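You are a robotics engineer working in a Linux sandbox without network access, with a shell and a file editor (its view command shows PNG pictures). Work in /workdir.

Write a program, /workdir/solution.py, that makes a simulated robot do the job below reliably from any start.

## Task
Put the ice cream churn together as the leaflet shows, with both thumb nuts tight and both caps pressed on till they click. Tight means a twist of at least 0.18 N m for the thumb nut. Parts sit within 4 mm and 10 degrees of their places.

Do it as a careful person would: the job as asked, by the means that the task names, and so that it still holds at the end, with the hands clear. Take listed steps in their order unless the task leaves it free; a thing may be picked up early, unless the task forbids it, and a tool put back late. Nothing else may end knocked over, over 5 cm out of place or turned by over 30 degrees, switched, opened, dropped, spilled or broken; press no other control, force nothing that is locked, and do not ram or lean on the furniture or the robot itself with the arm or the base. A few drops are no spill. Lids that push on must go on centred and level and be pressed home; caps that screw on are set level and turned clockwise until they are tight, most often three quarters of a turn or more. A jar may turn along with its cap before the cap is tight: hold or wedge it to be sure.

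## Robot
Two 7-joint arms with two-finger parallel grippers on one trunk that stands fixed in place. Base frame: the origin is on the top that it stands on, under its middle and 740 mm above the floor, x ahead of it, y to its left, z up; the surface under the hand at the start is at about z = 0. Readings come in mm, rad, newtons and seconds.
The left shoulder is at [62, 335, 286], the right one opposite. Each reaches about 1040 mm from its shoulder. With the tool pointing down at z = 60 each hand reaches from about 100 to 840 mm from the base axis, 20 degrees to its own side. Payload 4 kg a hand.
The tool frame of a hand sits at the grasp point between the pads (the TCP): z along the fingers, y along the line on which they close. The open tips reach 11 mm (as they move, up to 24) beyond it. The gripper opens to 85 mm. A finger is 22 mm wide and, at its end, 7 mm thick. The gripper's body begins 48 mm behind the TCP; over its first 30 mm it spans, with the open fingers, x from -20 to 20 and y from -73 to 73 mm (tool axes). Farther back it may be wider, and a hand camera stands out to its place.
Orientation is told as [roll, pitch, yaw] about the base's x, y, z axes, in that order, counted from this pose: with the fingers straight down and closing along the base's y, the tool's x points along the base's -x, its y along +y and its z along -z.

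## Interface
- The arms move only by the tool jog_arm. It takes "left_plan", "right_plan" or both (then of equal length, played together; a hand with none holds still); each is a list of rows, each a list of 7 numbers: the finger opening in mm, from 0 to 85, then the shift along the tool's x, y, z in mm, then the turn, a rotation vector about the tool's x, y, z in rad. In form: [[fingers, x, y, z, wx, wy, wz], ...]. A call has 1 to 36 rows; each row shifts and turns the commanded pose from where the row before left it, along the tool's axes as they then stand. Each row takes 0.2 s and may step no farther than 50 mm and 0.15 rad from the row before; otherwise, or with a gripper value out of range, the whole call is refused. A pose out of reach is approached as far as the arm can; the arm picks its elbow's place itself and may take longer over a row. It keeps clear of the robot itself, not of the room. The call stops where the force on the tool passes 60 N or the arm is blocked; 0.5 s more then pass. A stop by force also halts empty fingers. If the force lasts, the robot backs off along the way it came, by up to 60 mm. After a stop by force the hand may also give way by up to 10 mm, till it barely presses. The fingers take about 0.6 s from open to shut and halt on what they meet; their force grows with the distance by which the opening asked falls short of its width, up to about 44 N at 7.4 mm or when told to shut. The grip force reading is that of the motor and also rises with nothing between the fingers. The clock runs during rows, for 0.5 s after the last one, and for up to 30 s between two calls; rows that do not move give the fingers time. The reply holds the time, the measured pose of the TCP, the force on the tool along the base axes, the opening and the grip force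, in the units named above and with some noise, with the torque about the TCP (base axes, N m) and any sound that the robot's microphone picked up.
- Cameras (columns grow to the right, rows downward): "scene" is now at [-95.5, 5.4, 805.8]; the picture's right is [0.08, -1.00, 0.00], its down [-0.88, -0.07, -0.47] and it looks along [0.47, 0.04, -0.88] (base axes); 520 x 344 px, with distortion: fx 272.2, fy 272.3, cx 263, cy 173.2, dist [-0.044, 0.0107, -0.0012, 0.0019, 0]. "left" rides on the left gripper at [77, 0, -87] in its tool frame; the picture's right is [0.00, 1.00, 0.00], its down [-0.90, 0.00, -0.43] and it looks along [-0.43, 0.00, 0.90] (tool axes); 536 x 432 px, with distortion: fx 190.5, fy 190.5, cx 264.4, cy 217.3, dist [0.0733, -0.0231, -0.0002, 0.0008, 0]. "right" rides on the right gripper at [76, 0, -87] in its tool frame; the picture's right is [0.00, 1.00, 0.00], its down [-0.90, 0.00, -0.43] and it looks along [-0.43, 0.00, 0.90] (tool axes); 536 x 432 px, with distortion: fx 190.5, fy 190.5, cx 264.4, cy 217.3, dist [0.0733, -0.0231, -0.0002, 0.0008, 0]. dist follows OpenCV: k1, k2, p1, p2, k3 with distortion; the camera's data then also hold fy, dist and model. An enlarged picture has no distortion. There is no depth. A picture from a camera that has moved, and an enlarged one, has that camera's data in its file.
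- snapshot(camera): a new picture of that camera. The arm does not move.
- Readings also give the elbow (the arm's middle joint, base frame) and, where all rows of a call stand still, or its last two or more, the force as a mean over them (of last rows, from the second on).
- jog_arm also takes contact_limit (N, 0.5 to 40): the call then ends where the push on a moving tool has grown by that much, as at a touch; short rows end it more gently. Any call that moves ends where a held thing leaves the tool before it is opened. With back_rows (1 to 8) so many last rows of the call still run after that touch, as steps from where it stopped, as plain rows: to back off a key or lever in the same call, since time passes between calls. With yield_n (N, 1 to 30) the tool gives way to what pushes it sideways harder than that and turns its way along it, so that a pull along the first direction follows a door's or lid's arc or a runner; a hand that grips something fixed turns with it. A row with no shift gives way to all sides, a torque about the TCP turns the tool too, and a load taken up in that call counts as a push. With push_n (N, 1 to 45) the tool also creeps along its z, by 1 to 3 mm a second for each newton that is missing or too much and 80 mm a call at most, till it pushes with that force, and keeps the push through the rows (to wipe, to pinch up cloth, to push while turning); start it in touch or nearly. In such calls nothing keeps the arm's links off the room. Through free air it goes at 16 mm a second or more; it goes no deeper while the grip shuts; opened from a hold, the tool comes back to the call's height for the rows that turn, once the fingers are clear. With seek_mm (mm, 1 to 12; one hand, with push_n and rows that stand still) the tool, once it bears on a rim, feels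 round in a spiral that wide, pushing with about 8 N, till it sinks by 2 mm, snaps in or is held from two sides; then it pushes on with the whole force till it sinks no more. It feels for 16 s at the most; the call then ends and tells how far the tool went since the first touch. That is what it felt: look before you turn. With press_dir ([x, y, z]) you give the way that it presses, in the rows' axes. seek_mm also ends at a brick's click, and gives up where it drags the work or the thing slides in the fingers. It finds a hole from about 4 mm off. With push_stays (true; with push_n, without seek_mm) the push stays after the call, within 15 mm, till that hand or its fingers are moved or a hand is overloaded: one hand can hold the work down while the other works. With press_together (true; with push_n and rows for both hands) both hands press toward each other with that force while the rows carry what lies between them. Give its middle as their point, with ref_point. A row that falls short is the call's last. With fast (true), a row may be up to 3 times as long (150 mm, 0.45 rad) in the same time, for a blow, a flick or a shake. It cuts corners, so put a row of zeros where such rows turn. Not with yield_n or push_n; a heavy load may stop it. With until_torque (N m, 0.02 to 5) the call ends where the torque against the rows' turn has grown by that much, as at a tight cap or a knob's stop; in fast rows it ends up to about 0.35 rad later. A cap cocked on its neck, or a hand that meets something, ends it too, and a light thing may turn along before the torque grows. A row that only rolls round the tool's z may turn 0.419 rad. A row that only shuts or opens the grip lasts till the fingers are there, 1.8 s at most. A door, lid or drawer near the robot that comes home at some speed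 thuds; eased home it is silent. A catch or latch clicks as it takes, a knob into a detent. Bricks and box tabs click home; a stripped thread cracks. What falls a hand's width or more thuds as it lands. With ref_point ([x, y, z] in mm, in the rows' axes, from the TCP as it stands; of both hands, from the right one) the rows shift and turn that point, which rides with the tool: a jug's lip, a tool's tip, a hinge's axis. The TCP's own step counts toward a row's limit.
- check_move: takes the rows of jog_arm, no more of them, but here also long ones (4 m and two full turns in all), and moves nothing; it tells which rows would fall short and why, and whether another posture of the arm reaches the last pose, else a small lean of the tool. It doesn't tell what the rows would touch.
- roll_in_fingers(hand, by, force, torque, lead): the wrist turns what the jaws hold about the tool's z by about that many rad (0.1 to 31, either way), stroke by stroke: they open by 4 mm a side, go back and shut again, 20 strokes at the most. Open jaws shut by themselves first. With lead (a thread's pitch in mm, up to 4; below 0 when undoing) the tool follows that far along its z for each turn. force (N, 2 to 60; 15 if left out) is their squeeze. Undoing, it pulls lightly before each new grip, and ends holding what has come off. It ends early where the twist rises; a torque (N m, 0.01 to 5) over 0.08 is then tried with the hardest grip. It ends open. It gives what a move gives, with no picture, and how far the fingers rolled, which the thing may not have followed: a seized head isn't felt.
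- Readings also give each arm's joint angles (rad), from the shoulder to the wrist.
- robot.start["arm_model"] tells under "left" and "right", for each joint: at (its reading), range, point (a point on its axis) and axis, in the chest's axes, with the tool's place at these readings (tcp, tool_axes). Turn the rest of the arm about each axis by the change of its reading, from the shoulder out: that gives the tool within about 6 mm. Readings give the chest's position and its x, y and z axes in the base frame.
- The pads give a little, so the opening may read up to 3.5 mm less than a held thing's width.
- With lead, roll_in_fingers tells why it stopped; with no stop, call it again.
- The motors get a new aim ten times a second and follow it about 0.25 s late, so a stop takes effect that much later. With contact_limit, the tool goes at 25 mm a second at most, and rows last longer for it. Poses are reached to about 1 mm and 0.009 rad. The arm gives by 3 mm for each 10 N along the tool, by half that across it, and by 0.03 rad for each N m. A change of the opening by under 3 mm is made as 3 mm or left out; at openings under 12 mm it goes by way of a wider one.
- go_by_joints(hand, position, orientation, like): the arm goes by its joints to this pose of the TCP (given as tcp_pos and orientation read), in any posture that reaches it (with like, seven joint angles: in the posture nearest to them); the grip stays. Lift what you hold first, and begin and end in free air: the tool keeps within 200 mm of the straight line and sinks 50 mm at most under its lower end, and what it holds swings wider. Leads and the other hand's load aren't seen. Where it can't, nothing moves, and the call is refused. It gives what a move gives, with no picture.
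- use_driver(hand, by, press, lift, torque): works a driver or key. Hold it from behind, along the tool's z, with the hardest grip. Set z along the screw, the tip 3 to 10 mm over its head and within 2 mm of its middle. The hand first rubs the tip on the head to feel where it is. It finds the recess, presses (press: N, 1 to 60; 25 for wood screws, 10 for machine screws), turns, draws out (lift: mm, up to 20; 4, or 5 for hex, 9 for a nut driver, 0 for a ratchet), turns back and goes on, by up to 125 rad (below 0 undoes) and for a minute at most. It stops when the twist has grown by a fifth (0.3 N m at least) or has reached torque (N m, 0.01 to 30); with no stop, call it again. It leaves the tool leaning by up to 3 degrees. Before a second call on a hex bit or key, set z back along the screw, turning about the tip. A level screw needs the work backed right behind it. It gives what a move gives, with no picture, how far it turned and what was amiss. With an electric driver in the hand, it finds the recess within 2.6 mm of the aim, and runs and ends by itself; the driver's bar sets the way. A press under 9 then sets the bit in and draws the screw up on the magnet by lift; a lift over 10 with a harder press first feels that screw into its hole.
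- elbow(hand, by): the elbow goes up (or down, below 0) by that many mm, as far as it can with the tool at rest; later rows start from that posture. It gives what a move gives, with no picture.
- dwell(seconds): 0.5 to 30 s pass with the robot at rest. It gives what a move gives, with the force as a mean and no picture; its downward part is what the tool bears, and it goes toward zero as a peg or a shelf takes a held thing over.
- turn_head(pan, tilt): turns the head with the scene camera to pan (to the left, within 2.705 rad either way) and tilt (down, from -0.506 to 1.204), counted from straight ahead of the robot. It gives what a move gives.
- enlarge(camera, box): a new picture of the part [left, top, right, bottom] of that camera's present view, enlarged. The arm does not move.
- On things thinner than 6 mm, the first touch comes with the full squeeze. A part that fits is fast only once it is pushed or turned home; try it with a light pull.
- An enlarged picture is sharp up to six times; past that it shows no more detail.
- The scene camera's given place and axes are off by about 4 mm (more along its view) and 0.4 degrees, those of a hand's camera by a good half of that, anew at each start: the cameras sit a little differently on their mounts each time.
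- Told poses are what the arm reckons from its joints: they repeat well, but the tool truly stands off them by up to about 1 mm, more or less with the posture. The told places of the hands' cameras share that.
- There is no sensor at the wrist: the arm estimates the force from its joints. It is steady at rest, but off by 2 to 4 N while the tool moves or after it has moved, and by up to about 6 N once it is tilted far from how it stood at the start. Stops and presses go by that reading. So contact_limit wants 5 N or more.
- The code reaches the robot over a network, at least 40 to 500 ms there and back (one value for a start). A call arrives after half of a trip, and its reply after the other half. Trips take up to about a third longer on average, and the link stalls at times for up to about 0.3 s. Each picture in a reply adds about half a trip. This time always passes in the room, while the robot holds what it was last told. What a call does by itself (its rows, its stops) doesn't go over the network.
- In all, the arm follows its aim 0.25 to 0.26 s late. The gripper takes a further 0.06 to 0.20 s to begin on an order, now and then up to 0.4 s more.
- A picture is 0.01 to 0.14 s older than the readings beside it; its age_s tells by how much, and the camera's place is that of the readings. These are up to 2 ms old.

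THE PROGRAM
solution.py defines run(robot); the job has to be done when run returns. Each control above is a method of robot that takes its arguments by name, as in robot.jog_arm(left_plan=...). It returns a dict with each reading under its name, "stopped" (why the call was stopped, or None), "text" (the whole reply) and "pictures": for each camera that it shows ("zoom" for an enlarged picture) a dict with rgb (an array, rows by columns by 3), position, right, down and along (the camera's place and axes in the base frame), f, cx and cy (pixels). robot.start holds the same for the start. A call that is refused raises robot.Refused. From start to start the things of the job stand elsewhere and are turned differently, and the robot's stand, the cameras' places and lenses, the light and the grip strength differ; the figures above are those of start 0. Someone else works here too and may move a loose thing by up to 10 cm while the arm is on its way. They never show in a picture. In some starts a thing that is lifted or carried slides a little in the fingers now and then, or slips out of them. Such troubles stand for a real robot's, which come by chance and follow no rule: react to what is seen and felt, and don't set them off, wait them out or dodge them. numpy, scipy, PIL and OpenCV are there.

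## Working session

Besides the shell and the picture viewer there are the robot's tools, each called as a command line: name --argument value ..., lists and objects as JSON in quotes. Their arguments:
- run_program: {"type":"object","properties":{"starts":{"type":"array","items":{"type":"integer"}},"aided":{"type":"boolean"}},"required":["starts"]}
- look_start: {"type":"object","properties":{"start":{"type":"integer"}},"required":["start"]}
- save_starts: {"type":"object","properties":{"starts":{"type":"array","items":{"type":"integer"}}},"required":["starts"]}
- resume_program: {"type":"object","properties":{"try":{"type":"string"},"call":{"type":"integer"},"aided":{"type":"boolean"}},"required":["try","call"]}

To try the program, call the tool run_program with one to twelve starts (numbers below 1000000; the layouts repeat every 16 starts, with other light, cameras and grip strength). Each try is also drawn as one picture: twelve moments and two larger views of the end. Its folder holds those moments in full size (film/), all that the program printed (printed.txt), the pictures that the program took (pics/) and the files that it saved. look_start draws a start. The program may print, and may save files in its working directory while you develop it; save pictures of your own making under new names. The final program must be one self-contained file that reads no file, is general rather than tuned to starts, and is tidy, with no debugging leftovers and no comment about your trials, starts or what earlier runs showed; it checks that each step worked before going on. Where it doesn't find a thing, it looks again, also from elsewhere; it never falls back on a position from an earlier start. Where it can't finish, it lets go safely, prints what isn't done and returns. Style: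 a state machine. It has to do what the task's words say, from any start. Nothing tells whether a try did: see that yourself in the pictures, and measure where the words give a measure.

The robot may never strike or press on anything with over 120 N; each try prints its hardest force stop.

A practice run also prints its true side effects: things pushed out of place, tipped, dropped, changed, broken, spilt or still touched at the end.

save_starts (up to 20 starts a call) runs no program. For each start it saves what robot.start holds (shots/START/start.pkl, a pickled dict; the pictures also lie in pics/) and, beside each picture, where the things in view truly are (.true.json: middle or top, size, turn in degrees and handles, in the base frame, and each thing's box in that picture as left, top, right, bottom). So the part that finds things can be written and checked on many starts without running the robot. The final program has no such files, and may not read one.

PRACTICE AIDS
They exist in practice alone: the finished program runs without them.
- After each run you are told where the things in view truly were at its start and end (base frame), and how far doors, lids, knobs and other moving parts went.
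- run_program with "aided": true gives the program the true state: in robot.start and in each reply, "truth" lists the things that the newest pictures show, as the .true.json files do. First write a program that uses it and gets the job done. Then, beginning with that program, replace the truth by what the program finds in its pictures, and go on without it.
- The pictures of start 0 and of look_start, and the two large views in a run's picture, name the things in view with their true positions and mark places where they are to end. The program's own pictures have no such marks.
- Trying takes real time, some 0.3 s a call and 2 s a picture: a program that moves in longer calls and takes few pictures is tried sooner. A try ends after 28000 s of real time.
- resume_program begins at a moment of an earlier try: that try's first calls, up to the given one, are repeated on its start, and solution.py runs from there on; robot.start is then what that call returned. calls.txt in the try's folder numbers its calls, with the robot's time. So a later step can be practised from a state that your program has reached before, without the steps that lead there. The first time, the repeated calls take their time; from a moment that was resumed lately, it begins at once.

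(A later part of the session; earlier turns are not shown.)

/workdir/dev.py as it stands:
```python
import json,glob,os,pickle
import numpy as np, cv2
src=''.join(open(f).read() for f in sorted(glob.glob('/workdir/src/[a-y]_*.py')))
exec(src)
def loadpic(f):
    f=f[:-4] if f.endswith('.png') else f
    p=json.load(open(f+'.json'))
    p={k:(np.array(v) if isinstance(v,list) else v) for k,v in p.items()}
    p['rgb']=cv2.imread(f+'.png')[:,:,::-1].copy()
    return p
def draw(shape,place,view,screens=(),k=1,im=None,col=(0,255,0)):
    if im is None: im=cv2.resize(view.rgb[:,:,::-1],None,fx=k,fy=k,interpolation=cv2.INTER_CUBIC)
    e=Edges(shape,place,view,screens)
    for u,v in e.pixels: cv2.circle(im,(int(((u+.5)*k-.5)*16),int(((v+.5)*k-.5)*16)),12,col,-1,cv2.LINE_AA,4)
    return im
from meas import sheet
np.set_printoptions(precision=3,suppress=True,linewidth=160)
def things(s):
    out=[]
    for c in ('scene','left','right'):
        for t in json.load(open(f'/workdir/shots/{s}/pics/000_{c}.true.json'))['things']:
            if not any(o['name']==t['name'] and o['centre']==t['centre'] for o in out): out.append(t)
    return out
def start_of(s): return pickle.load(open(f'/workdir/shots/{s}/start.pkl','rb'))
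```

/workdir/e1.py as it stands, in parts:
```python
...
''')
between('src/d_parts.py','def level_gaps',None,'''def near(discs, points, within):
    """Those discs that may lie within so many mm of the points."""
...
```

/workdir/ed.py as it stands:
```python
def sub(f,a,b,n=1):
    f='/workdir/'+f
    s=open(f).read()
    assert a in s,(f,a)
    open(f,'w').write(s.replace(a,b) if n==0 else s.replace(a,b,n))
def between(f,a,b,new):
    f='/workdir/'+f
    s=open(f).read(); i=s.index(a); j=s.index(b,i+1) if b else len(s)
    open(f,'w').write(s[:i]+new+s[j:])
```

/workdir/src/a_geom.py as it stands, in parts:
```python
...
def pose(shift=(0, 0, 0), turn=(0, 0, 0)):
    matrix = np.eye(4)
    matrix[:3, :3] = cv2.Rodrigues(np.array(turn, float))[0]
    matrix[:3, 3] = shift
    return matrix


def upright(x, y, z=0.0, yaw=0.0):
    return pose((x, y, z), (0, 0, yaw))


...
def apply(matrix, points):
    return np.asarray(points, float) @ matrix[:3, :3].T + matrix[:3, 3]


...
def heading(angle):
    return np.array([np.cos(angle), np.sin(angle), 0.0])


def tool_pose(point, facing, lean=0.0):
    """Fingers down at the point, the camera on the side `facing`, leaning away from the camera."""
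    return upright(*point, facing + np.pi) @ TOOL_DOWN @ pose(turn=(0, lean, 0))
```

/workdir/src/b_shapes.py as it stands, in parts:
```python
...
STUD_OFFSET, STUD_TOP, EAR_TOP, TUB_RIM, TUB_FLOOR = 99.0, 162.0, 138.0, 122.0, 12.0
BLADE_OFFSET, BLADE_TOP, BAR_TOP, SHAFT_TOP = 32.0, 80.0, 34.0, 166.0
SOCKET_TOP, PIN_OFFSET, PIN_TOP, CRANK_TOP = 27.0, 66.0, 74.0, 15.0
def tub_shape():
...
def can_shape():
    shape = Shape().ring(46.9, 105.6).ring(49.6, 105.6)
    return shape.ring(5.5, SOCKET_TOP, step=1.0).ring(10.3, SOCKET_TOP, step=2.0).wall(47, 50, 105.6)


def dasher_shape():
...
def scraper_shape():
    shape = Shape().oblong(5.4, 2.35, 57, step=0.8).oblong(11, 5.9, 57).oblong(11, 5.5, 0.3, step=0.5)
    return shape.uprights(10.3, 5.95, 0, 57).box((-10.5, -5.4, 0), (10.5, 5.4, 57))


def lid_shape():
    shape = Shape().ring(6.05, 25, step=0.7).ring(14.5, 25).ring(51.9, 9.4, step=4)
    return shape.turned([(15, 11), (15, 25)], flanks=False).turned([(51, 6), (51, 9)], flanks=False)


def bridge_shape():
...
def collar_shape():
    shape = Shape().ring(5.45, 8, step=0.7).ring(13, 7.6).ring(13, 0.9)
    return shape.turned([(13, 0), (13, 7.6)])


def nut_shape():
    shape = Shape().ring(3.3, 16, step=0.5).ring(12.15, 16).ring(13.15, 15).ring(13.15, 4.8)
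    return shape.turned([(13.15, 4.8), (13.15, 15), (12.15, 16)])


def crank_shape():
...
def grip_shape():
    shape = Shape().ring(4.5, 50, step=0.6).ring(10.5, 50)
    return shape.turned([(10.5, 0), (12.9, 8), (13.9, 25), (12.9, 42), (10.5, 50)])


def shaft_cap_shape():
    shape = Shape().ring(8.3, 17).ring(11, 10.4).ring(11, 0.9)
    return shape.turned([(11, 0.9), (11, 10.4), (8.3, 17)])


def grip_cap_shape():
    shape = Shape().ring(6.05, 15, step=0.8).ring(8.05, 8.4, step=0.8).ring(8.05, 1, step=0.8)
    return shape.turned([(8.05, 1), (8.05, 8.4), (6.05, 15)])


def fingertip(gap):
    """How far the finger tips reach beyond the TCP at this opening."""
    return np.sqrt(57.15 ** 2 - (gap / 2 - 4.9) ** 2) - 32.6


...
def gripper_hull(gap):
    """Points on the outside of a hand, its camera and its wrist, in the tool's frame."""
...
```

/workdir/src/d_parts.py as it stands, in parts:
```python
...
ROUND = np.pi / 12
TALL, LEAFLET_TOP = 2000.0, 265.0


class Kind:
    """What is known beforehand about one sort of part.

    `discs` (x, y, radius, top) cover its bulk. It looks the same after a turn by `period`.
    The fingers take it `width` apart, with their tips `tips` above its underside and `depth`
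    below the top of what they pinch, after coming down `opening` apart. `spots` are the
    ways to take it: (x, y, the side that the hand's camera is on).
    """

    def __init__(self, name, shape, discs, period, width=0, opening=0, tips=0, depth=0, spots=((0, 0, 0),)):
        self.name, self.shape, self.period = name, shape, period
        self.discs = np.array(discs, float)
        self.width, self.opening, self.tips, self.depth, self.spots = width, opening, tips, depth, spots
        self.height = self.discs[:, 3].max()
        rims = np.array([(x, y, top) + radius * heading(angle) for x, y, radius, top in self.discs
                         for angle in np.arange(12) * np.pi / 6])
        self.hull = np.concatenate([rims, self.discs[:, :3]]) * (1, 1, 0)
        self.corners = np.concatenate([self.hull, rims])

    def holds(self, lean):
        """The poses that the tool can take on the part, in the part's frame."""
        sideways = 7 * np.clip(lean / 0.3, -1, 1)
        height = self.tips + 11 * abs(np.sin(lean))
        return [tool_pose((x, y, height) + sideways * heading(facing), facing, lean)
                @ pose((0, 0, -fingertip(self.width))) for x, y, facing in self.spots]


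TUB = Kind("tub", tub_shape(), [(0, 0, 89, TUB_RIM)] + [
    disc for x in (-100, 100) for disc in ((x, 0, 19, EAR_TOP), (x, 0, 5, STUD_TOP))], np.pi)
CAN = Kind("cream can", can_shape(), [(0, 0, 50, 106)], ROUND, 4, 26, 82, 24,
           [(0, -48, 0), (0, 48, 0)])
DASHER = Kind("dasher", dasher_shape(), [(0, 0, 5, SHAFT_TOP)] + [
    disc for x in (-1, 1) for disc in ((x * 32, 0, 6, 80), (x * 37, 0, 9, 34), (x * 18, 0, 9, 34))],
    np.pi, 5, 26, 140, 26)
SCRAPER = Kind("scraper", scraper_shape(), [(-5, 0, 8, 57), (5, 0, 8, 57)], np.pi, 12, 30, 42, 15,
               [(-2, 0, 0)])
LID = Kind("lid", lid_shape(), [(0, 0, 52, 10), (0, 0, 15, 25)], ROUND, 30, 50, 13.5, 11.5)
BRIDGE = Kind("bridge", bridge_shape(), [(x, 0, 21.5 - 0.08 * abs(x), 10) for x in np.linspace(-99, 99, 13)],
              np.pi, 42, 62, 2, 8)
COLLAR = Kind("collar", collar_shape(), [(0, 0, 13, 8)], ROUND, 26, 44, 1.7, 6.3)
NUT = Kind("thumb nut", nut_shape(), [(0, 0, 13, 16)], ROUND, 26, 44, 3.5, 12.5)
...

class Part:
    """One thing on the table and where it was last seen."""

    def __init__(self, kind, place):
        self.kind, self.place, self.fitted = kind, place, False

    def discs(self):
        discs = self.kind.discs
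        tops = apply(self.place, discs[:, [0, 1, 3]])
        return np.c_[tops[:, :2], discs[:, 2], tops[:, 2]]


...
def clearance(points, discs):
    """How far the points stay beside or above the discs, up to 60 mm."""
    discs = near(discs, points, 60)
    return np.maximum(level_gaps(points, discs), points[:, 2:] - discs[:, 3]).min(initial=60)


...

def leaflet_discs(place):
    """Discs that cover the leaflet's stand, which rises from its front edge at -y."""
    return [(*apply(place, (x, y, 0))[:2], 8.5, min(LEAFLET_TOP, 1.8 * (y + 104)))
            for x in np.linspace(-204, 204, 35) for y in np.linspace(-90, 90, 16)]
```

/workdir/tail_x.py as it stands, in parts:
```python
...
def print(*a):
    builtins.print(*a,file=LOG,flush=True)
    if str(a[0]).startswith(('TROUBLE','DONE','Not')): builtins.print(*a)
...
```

```bash
cd /workdir; cat tail_x.py; python3 mont.py m.png 4 runs/022_start2/fit005.jpg runs/022_start2/fit010.jpg runs/022_start2/fit015.jpg runs/022_start2/fit012.jpg runs/022_start2/fit027.jpg runs/022_start2/fit037.jpg runs/022_start2/fit047.jpg runs/022_start2/fit052.jpg; cat mont.py; python3 -c "
from dev import *
for k in range(16):
    T=things(k)
    print(k,[(t['name'][:5],t['centre'][:2],t['yaw']) for t in T if t['name'][:5] in('churn','dashe','woode','leafl')])
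"
```

```text
import pickle, re, builtins
LOG=open('log.txt','w')
def print(*a):
    builtins.print(*a,file=LOG,flush=True)
    if str(a[0]).startswith(('TROUBLE','DONE','Not')): builtins.print(*a)
np.set_printoptions(precision=2, suppress=True, linewidth=200)
NAMES={'churn tub':TUB,'cream can':CAN,'dasher shaft':DASHER,'wooden scraper':SCRAPER,'can lid':LID,'bridge bar':BRIDGE,'bearing collar':COLLAR,'thumb nut':NUT,'crank arm':CRANK,'shaft cap':SHAFT_CAP,'crank grip':GRIP,'grip cap':GRIP_CAP}
def brief(text):
    return ' | '.join(l for l in text.split('\n') if not re.match(r'(left_|right_|clock|chest|head pan|(left|right) joints allow)',l))
def true_place(t):
    p=upright(*t['centre'][:2],t['foot_top_z'][0],np.radians(t['yaw']))
    return p@upright(-31.5,0) if t['name']=='crank arm' else p
class Dev(Job):
    n=0
    def survey(self):
        self.records=[]
        for t in self.robot.start['truth']:
            if t['name'] in NAMES: self.parts.append(Part(NAMES[t['name']],true_place(t)))
            else:
                self.fixtures+=leaflet_discs(upright(*t['centre'][:2],0,np.radians(t['yaw'])))
        self.the(TUB).fitted=True
        for h in self.hands.values():
            h.unwind()
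        return self.choose
    def log(self,what,part,place,share,views,screens,before=None):
        before=part.place if before is None else before
        d=inverse(before)@place
        print(f'[{self.n}]',what,part.kind.name,round(float(share),2),'at',place[:3,3].round(1),round(np.degrees(yaw_of(place)),1),'moved',d[:3,3].round(1),np.degrees(turn_of(d)).round(1),self.truth_of(part,place))
        for v in views:
            im=v.rgb[:,:,::-1].copy()
            for u,w in Edges(part.kind.shape,place,v,screens).pixels: cv2.circle(im,(int(u*16),int(w*16)),10,(0,255,0),-1,cv2.LINE_AA,4)
            cv2.putText(im,f'{self.n} {what} {share:.2f}',(4,16),0,.55,(0,255,255),2)
            cv2.imwrite(f'fit{self.n:03d}'+'b'*views.index(v)+'.jpg',im)
            self.records.append((self.n,what,part.kind.name,place,share,{k:x for k,x in v.__dict__.items() if k!='blurred'}))
        self.n+=1
    def truth_of(self,part,place):
        name=[k for k,v in NAMES.items() if v is part.kind][0]
        ts=[t for t in self.robot.truth if t['name']==name]
        if not ts: return ''
        t=min(ts,key=lambda t:apart(true_place(t),place))
        c=apply(place,(31.5 if part.kind is CRANK else 0,0,t['size'][2]/2))
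        return f"| true-mine {np.round(t['centre']-c,1)} yaw {t['yaw']} tilt {t['tilt']} z {t['foot_top_z']}"
    def log_now(self):
        self.robot.snapshot(camera=self.hand.name)
        p=self.hand.tool@self.hand.in_hand if self.hand.load else self.part.place
        print('    now',self.part.kind.name,p[:3,3],self.truth_of(self.part,p),'call',self.robot.calls)
class Proxy:
    def __init__(self,robot):
        self.robot,self.start,self.Refused,self.calls=robot,robot.start,robot.Refused,0
        self.truth=robot.start.get('truth',[])
    def __getattr__(self,name):
        def f(**k):
            self.calls+=1
            r=getattr(self.robot,name)(**k)
            if r.get('pictures') and 'truth' in r: self.truth=r['truth']
            b=brief(r['text'])
            if name in ('jog_arm','elbow','go_by_joints') and b and 'changed by as much' not in b: print('    *',self.calls,b[:300])
            return r
        return f

def run(robot):
    P=Proxy(robot); P.start=dict(robot.start)
    P.start['pictures']={n:robot.snapshot(camera=n)['pictures'][n] for n in ('left','right')}
    job=Dev(P)
    h=min(job.hands.values(),key=lambda h:h.tool[2,3])
    def tr():
        P.snapshot(camera=h.name)
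        return [(t['centre'],t['yaw']) for t in P.truth if t['name']=='churn tub' or t['name']=='thumb nut' and np.linalg.norm(np.subtract(t['centre'],h.tool[:3,3]))<50]
    builtins.print(tr())
    for t,f,by in ((0.25,20,2),(0.3,20,2),(0.4,60,2),(0,60,-1.5),(0.1,60,4),(0.15,60,3),(0.2,60,3),(0.3,60,3)):
        r=h.call('roll_in_fingers',hand=h.name,by=by,force=f,lead=1.0*np.sign(by),**(dict(torque=t) if t else {}))
        builtins.print(t,f,brief(r['text']),h.tool[:3,3],h.gap,tr())
import sys,glob
from PIL import Image, ImageDraw
out=sys.argv[1]; cols=int(sys.argv[2]); files=sys.argv[3:]
ims=[Image.open(f).convert('RGB') for f in files]
w=max(i.width for i in ims); h=max(i.height for i in ims)
rows=(len(ims)+cols-1)//cols
W=Image.new('RGB',(w*cols,h*rows))
d=ImageDraw.Draw(W)
for k,i in enumerate(ims):
    W.paste(i,(w*(k%cols),h*(k//cols))); d.text((w*(k%cols)+2,h*(k//cols)+2),files[k].split('/')[-1][:-4],fill=(255,255,0))
W.save(out)
0 [('churn', [414.0, 6.0], 114.0), ('dashe', [81.0, -152.0], 45.0), ('woode', [198.0, -269.0], 45.0), ('woode', [156.0, -226.0], 45.0), ('leafl', [353.0, 497.0], 42.0)]
1 [('churn', [359.0, 17.0], -59.0), ('dashe', [81.0, -152.0], 45.0), ('woode', [198.0, -269.0], 45.0), ('woode', [156.0, -226.0], 45.0), ('leafl', [390.0, 488.0], 48.0)]
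2 [('churn', [392.0, 27.0], -28.0), ('dashe', [81.0, -152.0], 45.0), ('woode', [198.0, -269.0], 45.0), ('woode', [156.0, -226.0], 45.0), ('leafl', [368.0, 471.0], 39.0)]
3 [('churn', [241.0, 134.0], -52.0), ('dashe', [81.0, -152.0], 45.0), ('woode', [198.0, -269.0], 45.0), ('woode', [156.0, -226.0], 45.0), ('leafl', [417.0, 507.0], 43.0)]
4 [('churn', [364.0, 60.0], 45.0), ('dashe', [81.0, -152.0], 45.0), ('woode', [198.0, -269.0], 45.0), ('woode', [156.0, -226.0], 45.0), ('leafl', [376.0, 472.0], 44.0)]
5 [('churn', [222.0, 106.0], -23.0), ('dashe', [165.0, -250.0], 90.0), ('woode', [330.0, -250.0], 90.0), ('woode', [270.0, -250.0], 90.0)]
6 [('churn', [150.0, 134.0], 93.0), ('dashe', [115.0, -200.0], 90.0), ('woode', [280.0, -200.0], 90.0), ('woode', [220.0, -200.0], 90.0)]
7 [('churn', [364.0, 60.0], 45.0), ('dashe', [81.0, -152.0], 45.0), ('woode', [198.0, -269.0], 45.0), ('woode', [156.0, -226.0], 45.0), ('leafl', [360.0, 500.0], 35.0)]
8 [('churn', [209.0, -209.0], -90.0), ('dashe', [235.0, 150.0], -90.0), ('woode', [70.0, 150.0], -90.0), ('woode', [130.0, 150.0], -90.0), ('leafl', [487.0, -463.0], -99.0)]
9 [('churn', [446.0, 58.0], -42.0), ('dashe', [117.0, -117.0], 45.0), ('woode', [233.0, -233.0], 45.0), ('woode', [191.0, -191.0], 45.0), ('leafl', [340.0, 488.0], 40.0)]
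10 [('churn', [315.0, -21.0], -43.0), ('dashe', [11.0, -152.0], 45.0), ('woode', [127.0, -269.0], 45.0), ('woode', [85.0, -226.0], 45.0), ('leafl', [339.0, 502.0], 45.0)]
11 [('churn', [388.0, 63.0], 41.0), ('dashe', [81.0, -152.0], 45.0), ('woode', [198.0, -269.0], 45.0), ('woode', [156.0, -226.0], 45.0), ('leafl', [394.0, 514.0], 44.0)]
12 [('churn', [426.0, 32.0], -132.0), ('dashe', [81.0, -81.0], 45.0), ('woode', [198.0, -198.0], 45.0), ('woode', [156.0, -156.0], 45.0), ('leafl', [290.0, 524.0], 50.0)]
13 [('churn', [364.0, 60.0], 45.0), ('dashe', [81.0, -152.0], 45.0), ('woode', [198.0, -269.0], 45.0), ('woode', [156.0, -226.0], 45.0), ('leafl', [403.0, 499.0], 60.0)]
14 [('churn', [392.0, 53.0], 53.0), ('dashe', [81.0, -152.0], 45.0), ('woode', [198.0, -269.0], 45.0), ('woode', [156.0, -226.0], 45.0), ('leafl', [369.0, 497.0], 44.0)]
15 [('churn', [432.0, 55.0], -139.0), ('dashe', [81.0, -81.0], 45.0), ('woode', [198.0, -198.0], 45.0), ('woode', [156.0, -156.0], 45.0), ('leafl', [291.0, 512.0], 43.0)]
```

View /workdir/m.png

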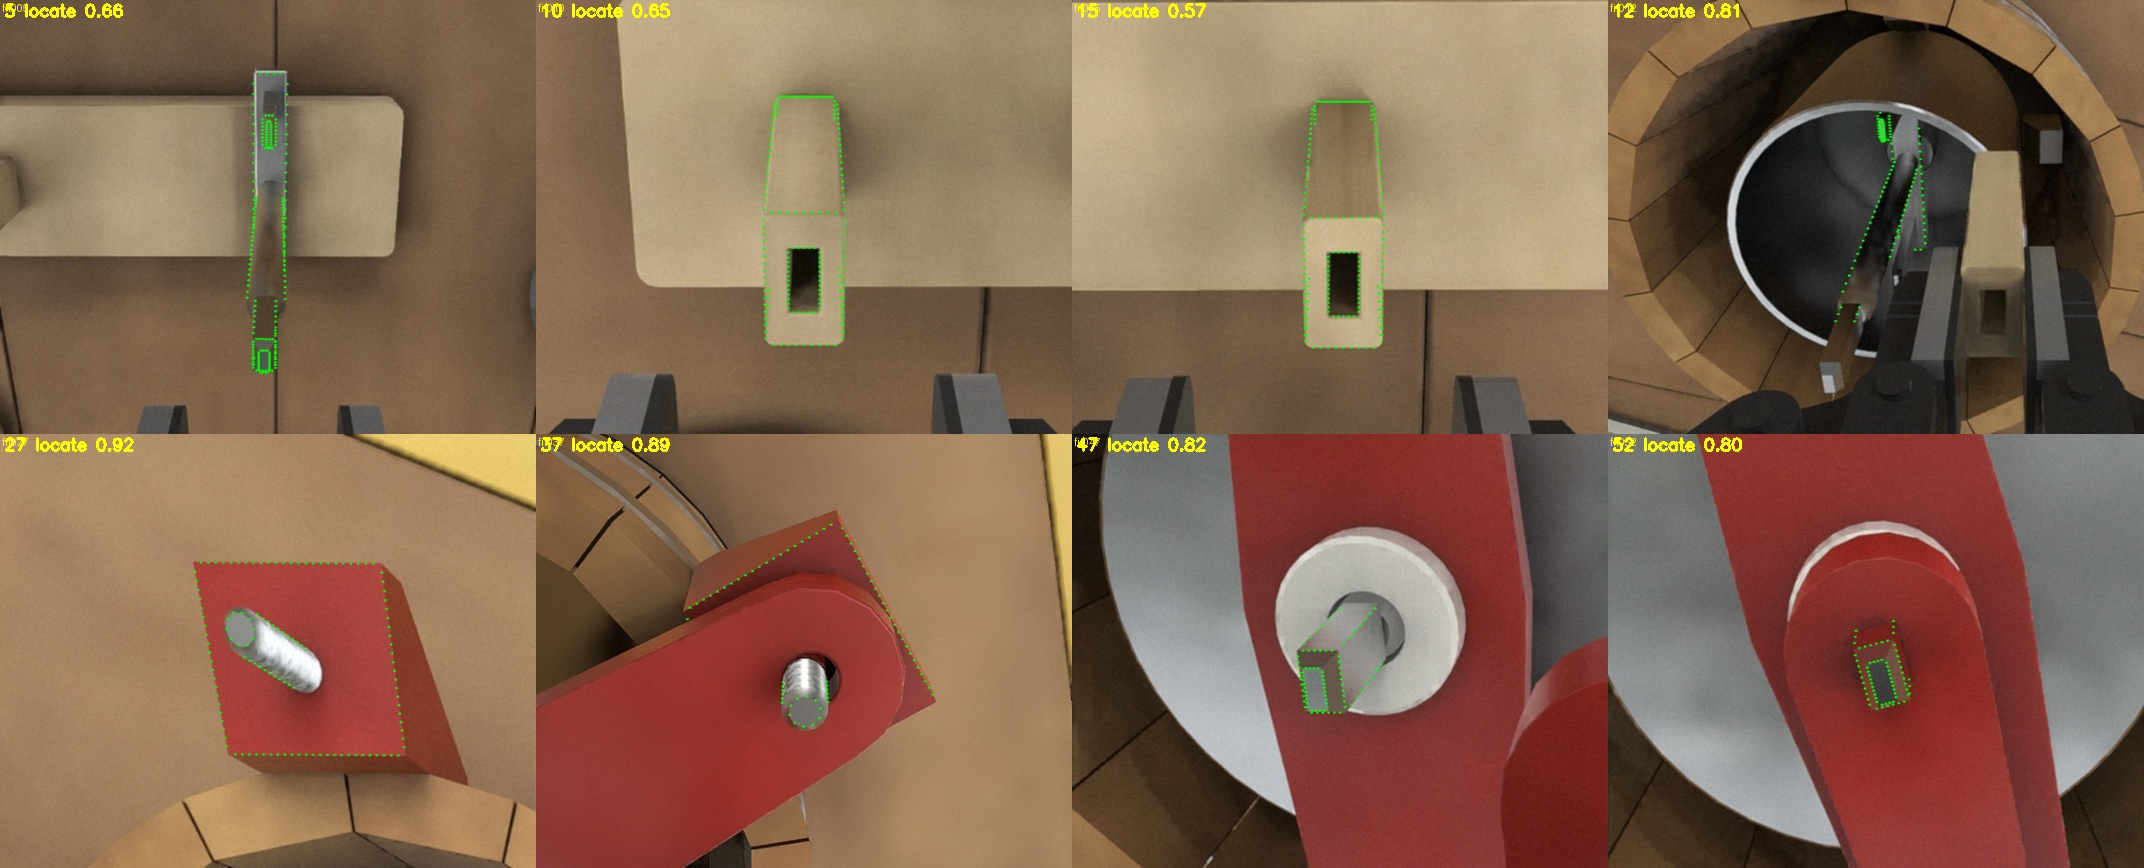

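```bash
cd /workdir; cp -r src src_old1; python3 - <<'EOF'
from ed import *
between('src/d_parts.py','class Kind:','class Part:','''class Kind:
    """What is known beforehand about one sort of part.

    `discs` (x, y, radius, top) cover its bulk. It looks the same after a turn by `period`.
    The fingers take it `width` apart, with their tips `tips` above its underside and `depth`
    below the top of what they pinch. `spots` are the ways to take it: (x, y, the side that the
    hand's camera is on).
    """

    def __init__(self, name, shape, discs, period, width=0, tips=0, depth=0, spots=((0, 0, 0),)):
        self.name, self.shape, self.period = name, shape, period
        self.discs = np.array(discs, float)
        self.width, self.tips, self.depth, self.spots = width, tips, depth, spots
        self.opening = max(width + 12.0, 22.0)
        self.height = self.discs[:, 3].max()
        rims = np.array([(x, y, top) + radius * heading(angle) for x, y, radius, top in self.discs
                         for angle in np.arange(12) * np.pi / 6])
        self.hull = np.concatenate([rims, self.discs[:, :3]]) * (1, 1, 0)
        self.corners = np.concatenate([self.hull, rims])

    def holds(self, lean):
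        """The poses that the tool can take on the part, in the part's frame."""
        sideways = 7 * np.clip(lean / 0.3, -1, 1)
        height = self.tips + 11 * abs(np.sin(lean))
        holds = [tool_pose((x, y, height) + sideways * heading(facing), facing, lean)
                 @ pose((0, 0, -fingertip(self.width))) for x, y, facing in self.spots]
        taller = self.discs[self.discs[:, 3] > self.tips + self.depth + 2]
        return [hold for hold in holds if clearance(apply(hold, gripper_hull(self.opening)), taller) > 3]


TUB = Kind("tub", tub_shape(), [(0, 0, 89, TUB_RIM)] + [
    disc for x in (-100, 100) for disc in ((x, 0, 19, EAR_TOP), (x, 0, 5, STUD_TOP))], np.pi)
CAN = Kind("cream can", can_shape(), [(0, 0, 50, 106)], ROUND, 4, 82, 24, [(0, -48, 0), (0, 48, 0)])
DASHER = Kind("dasher", dasher_shape(), [(0, 0, 5, SHAFT_TOP)] + [
    disc for x in (-1, 1) for disc in ((x * 32, 0, 6, 80), (x * 37, 0, 9, 34), (x * 18, 0, 9, 34))],
    np.pi, 5, 140, 26)
SCRAPER = Kind("scraper", scraper_shape(), [(-5, 0, 8, 57), (5, 0, 8, 57)], np.pi, 12, 42, 15, [(-2, 0, 0)])
LID = Kind("lid", lid_shape(), [(0, 0, 52, 10), (0, 0, 15, 25)], ROUND, 30, 12.5, 12.5)
BRIDGE = Kind("bridge", bridge_shape(), [(x, 0, 21.5 - 0.08 * abs(x), 10) for x in np.linspace(-99, 99, 13)],
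              np.pi, 42, 0.3, 9.7)
COLLAR = Kind("collar", collar_shape(), [(0, 0, 13, 8)], ROUND, 26, 0.2, 7.8)
NUT = Kind("thumb nut", nut_shape(), [(0, 0, 13, 16)], ROUND, 26, 3, 13)
CRANK = Kind("crank arm", crank_shape(), [(x, 0, 13 - x / 22, CRANK_TOP) for x in (0, 17, 33, 50, 66)]
             + [(PIN_OFFSET, 0, 4, PIN_TOP)], 2 * np.pi, 25, 1.5, 13.5,
             [(x, 0, facing) for x in (4, 19, 34) for facing in (0, np.pi)])
SHAFT_CAP = Kind("shaft cap", shaft_cap_shape(), [(0, 0, 11, 18)], ROUND, 22, 1, 17)
GRIP = Kind("crank grip", grip_shape(), [(0, 0, 14, 50)], ROUND, 28, 14, 36)
GRIP_CAP = Kind("grip cap", grip_cap_shape(), [(0, 0, 8, 16)], ROUND, 16, 1, 15)


''')
sub('src/d_parts.py','''        self.kind, self.place, self.fitted = kind, place, False
''','''        self.kind, self.place, self.fitted = kind, place, False
        self.misses = []
''')
sub('src/d_parts.py','''def leaflet_discs(place):''','''def rack_discs(start, way):
    """Discs that cover the rack, which runs one way from the dasher's hole, and its two pegs."""
    place = upright(*start[:2], 0, np.arctan2(way[1], way[0]))
    plank = [(*apply(place, (x, y, 0))[:2], 12, RACK_TOP) for x in np.linspace(-42, 200, 17) for y in (-20, 0, 20)]
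    return plank + [(*apply(place, (x, 0, 0))[:2], 5, RACK_TOP + 34) for x in RACK_PEGS]


def leaflet_discs(place):''')
sub('src/d_parts.py','''TALL, LEAFLET_TOP = 2000.0, 265.0
''','''TALL, LEAFLET_TOP, RACK_TOP, RACK_PEGS = 2000.0, 265.0, 22.0, (105.0, 165.0)
''')
EOF
cat runs/023_start2/printed.txt | cut -c1-400; cat runs/027_start0/printed.txt | cut -c1-200; python3 mont.py m.png 2 runs/022_start2/film/*0[4-7]*; ls runs/022_start2/film
```

```text
left [331.7  56.6 276.5] [('churn tub', [393.0, 27.0, 81.0], 0), ('dasher shaft', [393.0, 27.0, 99.0], 1), ('crank arm', [363.0, 41.0, 192.0], 2), ('grip cap', [330.0, 56.0, 228.0], 2)]
stopped in row 9 (left hand): the force on the tool changed by as much as was asked; the commanded pose now lies on the row's line, as far along as the tool got [330.7  55.7 259.4] 0.0
10  [330.4  55.3 257.6] [-3.1  1.3 10.4] [('churn tub', [393.0, 27.0, 81.0], 0), ('dasher shaft', [393.0, 27.0, 99.0], 1), ('crank arm', [362.0, 41.0, 191.0], 4), ('grip cap', [328.0, 56.0, 226.0], 2)]
15  [330.1  55.2 256.4] [-4.3  1.  14.8] [('churn tub', [393.0, 27.0, 81.0], 0), ('dasher shaft', [393.0, 27.0, 99.0], 1), ('crank arm', [361.0, 41.0, 191.0], 5), ('grip cap', [328.0, 56.0, 225.0], 4)]
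20 heard: snap [329.6  55.7 255.5] [-6.8  2.5 19.7] [('churn tub', [393.0, 27.0, 81.0], 0), ('dasher shaft', [393.0, 27.0, 99.0], 1), ('crank arm', [361.0, 41.0, 191.0], 5), ('grip cap', [328.0, 56.0, 224.0], 1)]
[('churn tub', [393.0, 27.0, 81.0], 0), ('dasher shaft', [393.0, 27.0, 99.0], 1), ('crank arm', [362.0, 41.0, 192.0], 2), ('grip cap', [329.0, 55.0, 227.0], 2)]
[([414.0, 6.0, 81.0], 115.0), ([455.0, -84.0, 156.0], 63.0)]
0.25 20 fingers rolled: 0.192 | strokes: 2 | stopped: the twist at the wrist rose to the torque asked for [454.6 -84.4 176. ] 38.5 [([414.0, 6.0, 81.0], 115.0), ([455.0, -84.0, 156.0], 53.0)]
0.3 20 fingers rolled: 0.017 | strokes: 2 | stopped: the twist at the wrist rose to the torque asked for [454.6 -84.5 175.8] 38.5 [([414.0, 6.0, 81.0], 115.0), ([455.0, -84.0, 156.0], 51.0)]
0.4 60 fingers rolled: 2.007 | strokes: 3 [455.1 -84.1 175.4] 38.5 [([414.0, 6.0, 81.0], 115.0), ([455.0, -84.0, 156.0], 48.0)]
0 60 fingers rolled: -1.501 | strokes: 3 [454.9 -83.8 175.3] 38.5 [([414.0, 6.0, 81.0], 115.0), ([455.0, -84.0, 156.0], 107.0)]
0.1 60 fingers rolled: 0.541 | strokes: 2 | stopped: the twist at the wrist rose to the torque asked for [454.7 -84.1 174.9] 38.7 [([414.0, 6.0, 81.0], 115.0), ([455.0, -84.0, 156.0], 69.0)]
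0.15 60 fingers rolled: 0.017 | strokes: 2 | stopped: the twist at the wrist rose to the torque asked for [454.5 -84.4 174.8] 38.5 [([414.0, 6.0, 81.0], 115.0), ([455.0, -84.0, 156.0], 56.0)]
0.2 60 fingers rolled: 0.017 | strokes: 2 | stopped: the twist at the wrist rose to the torque asked for [454.6 -84.2 174.5] 38.5 [([414.0, 6.0, 81.0], 115.0), ([455.0, -84.0, 156.0], 53.0)]
0.3 60 fingers rolled: 0.017 | strokes: 2 | stopped: the twist at the wrist rose to the torque asked for [454.8 -84.2 173.8] 38.5 [([414.0, 6.0, 81.0], 115.0), ([455.0, -84.0, 156.0], 52.0)]
00_0s.png
01_45s.png
02_72s.png
03_113s.png
04_150s.png
05_207s.png
06_265s.png
07_369s.png
08_471s.png
09_811s.png
10_995s.png
11_1157s.png
```

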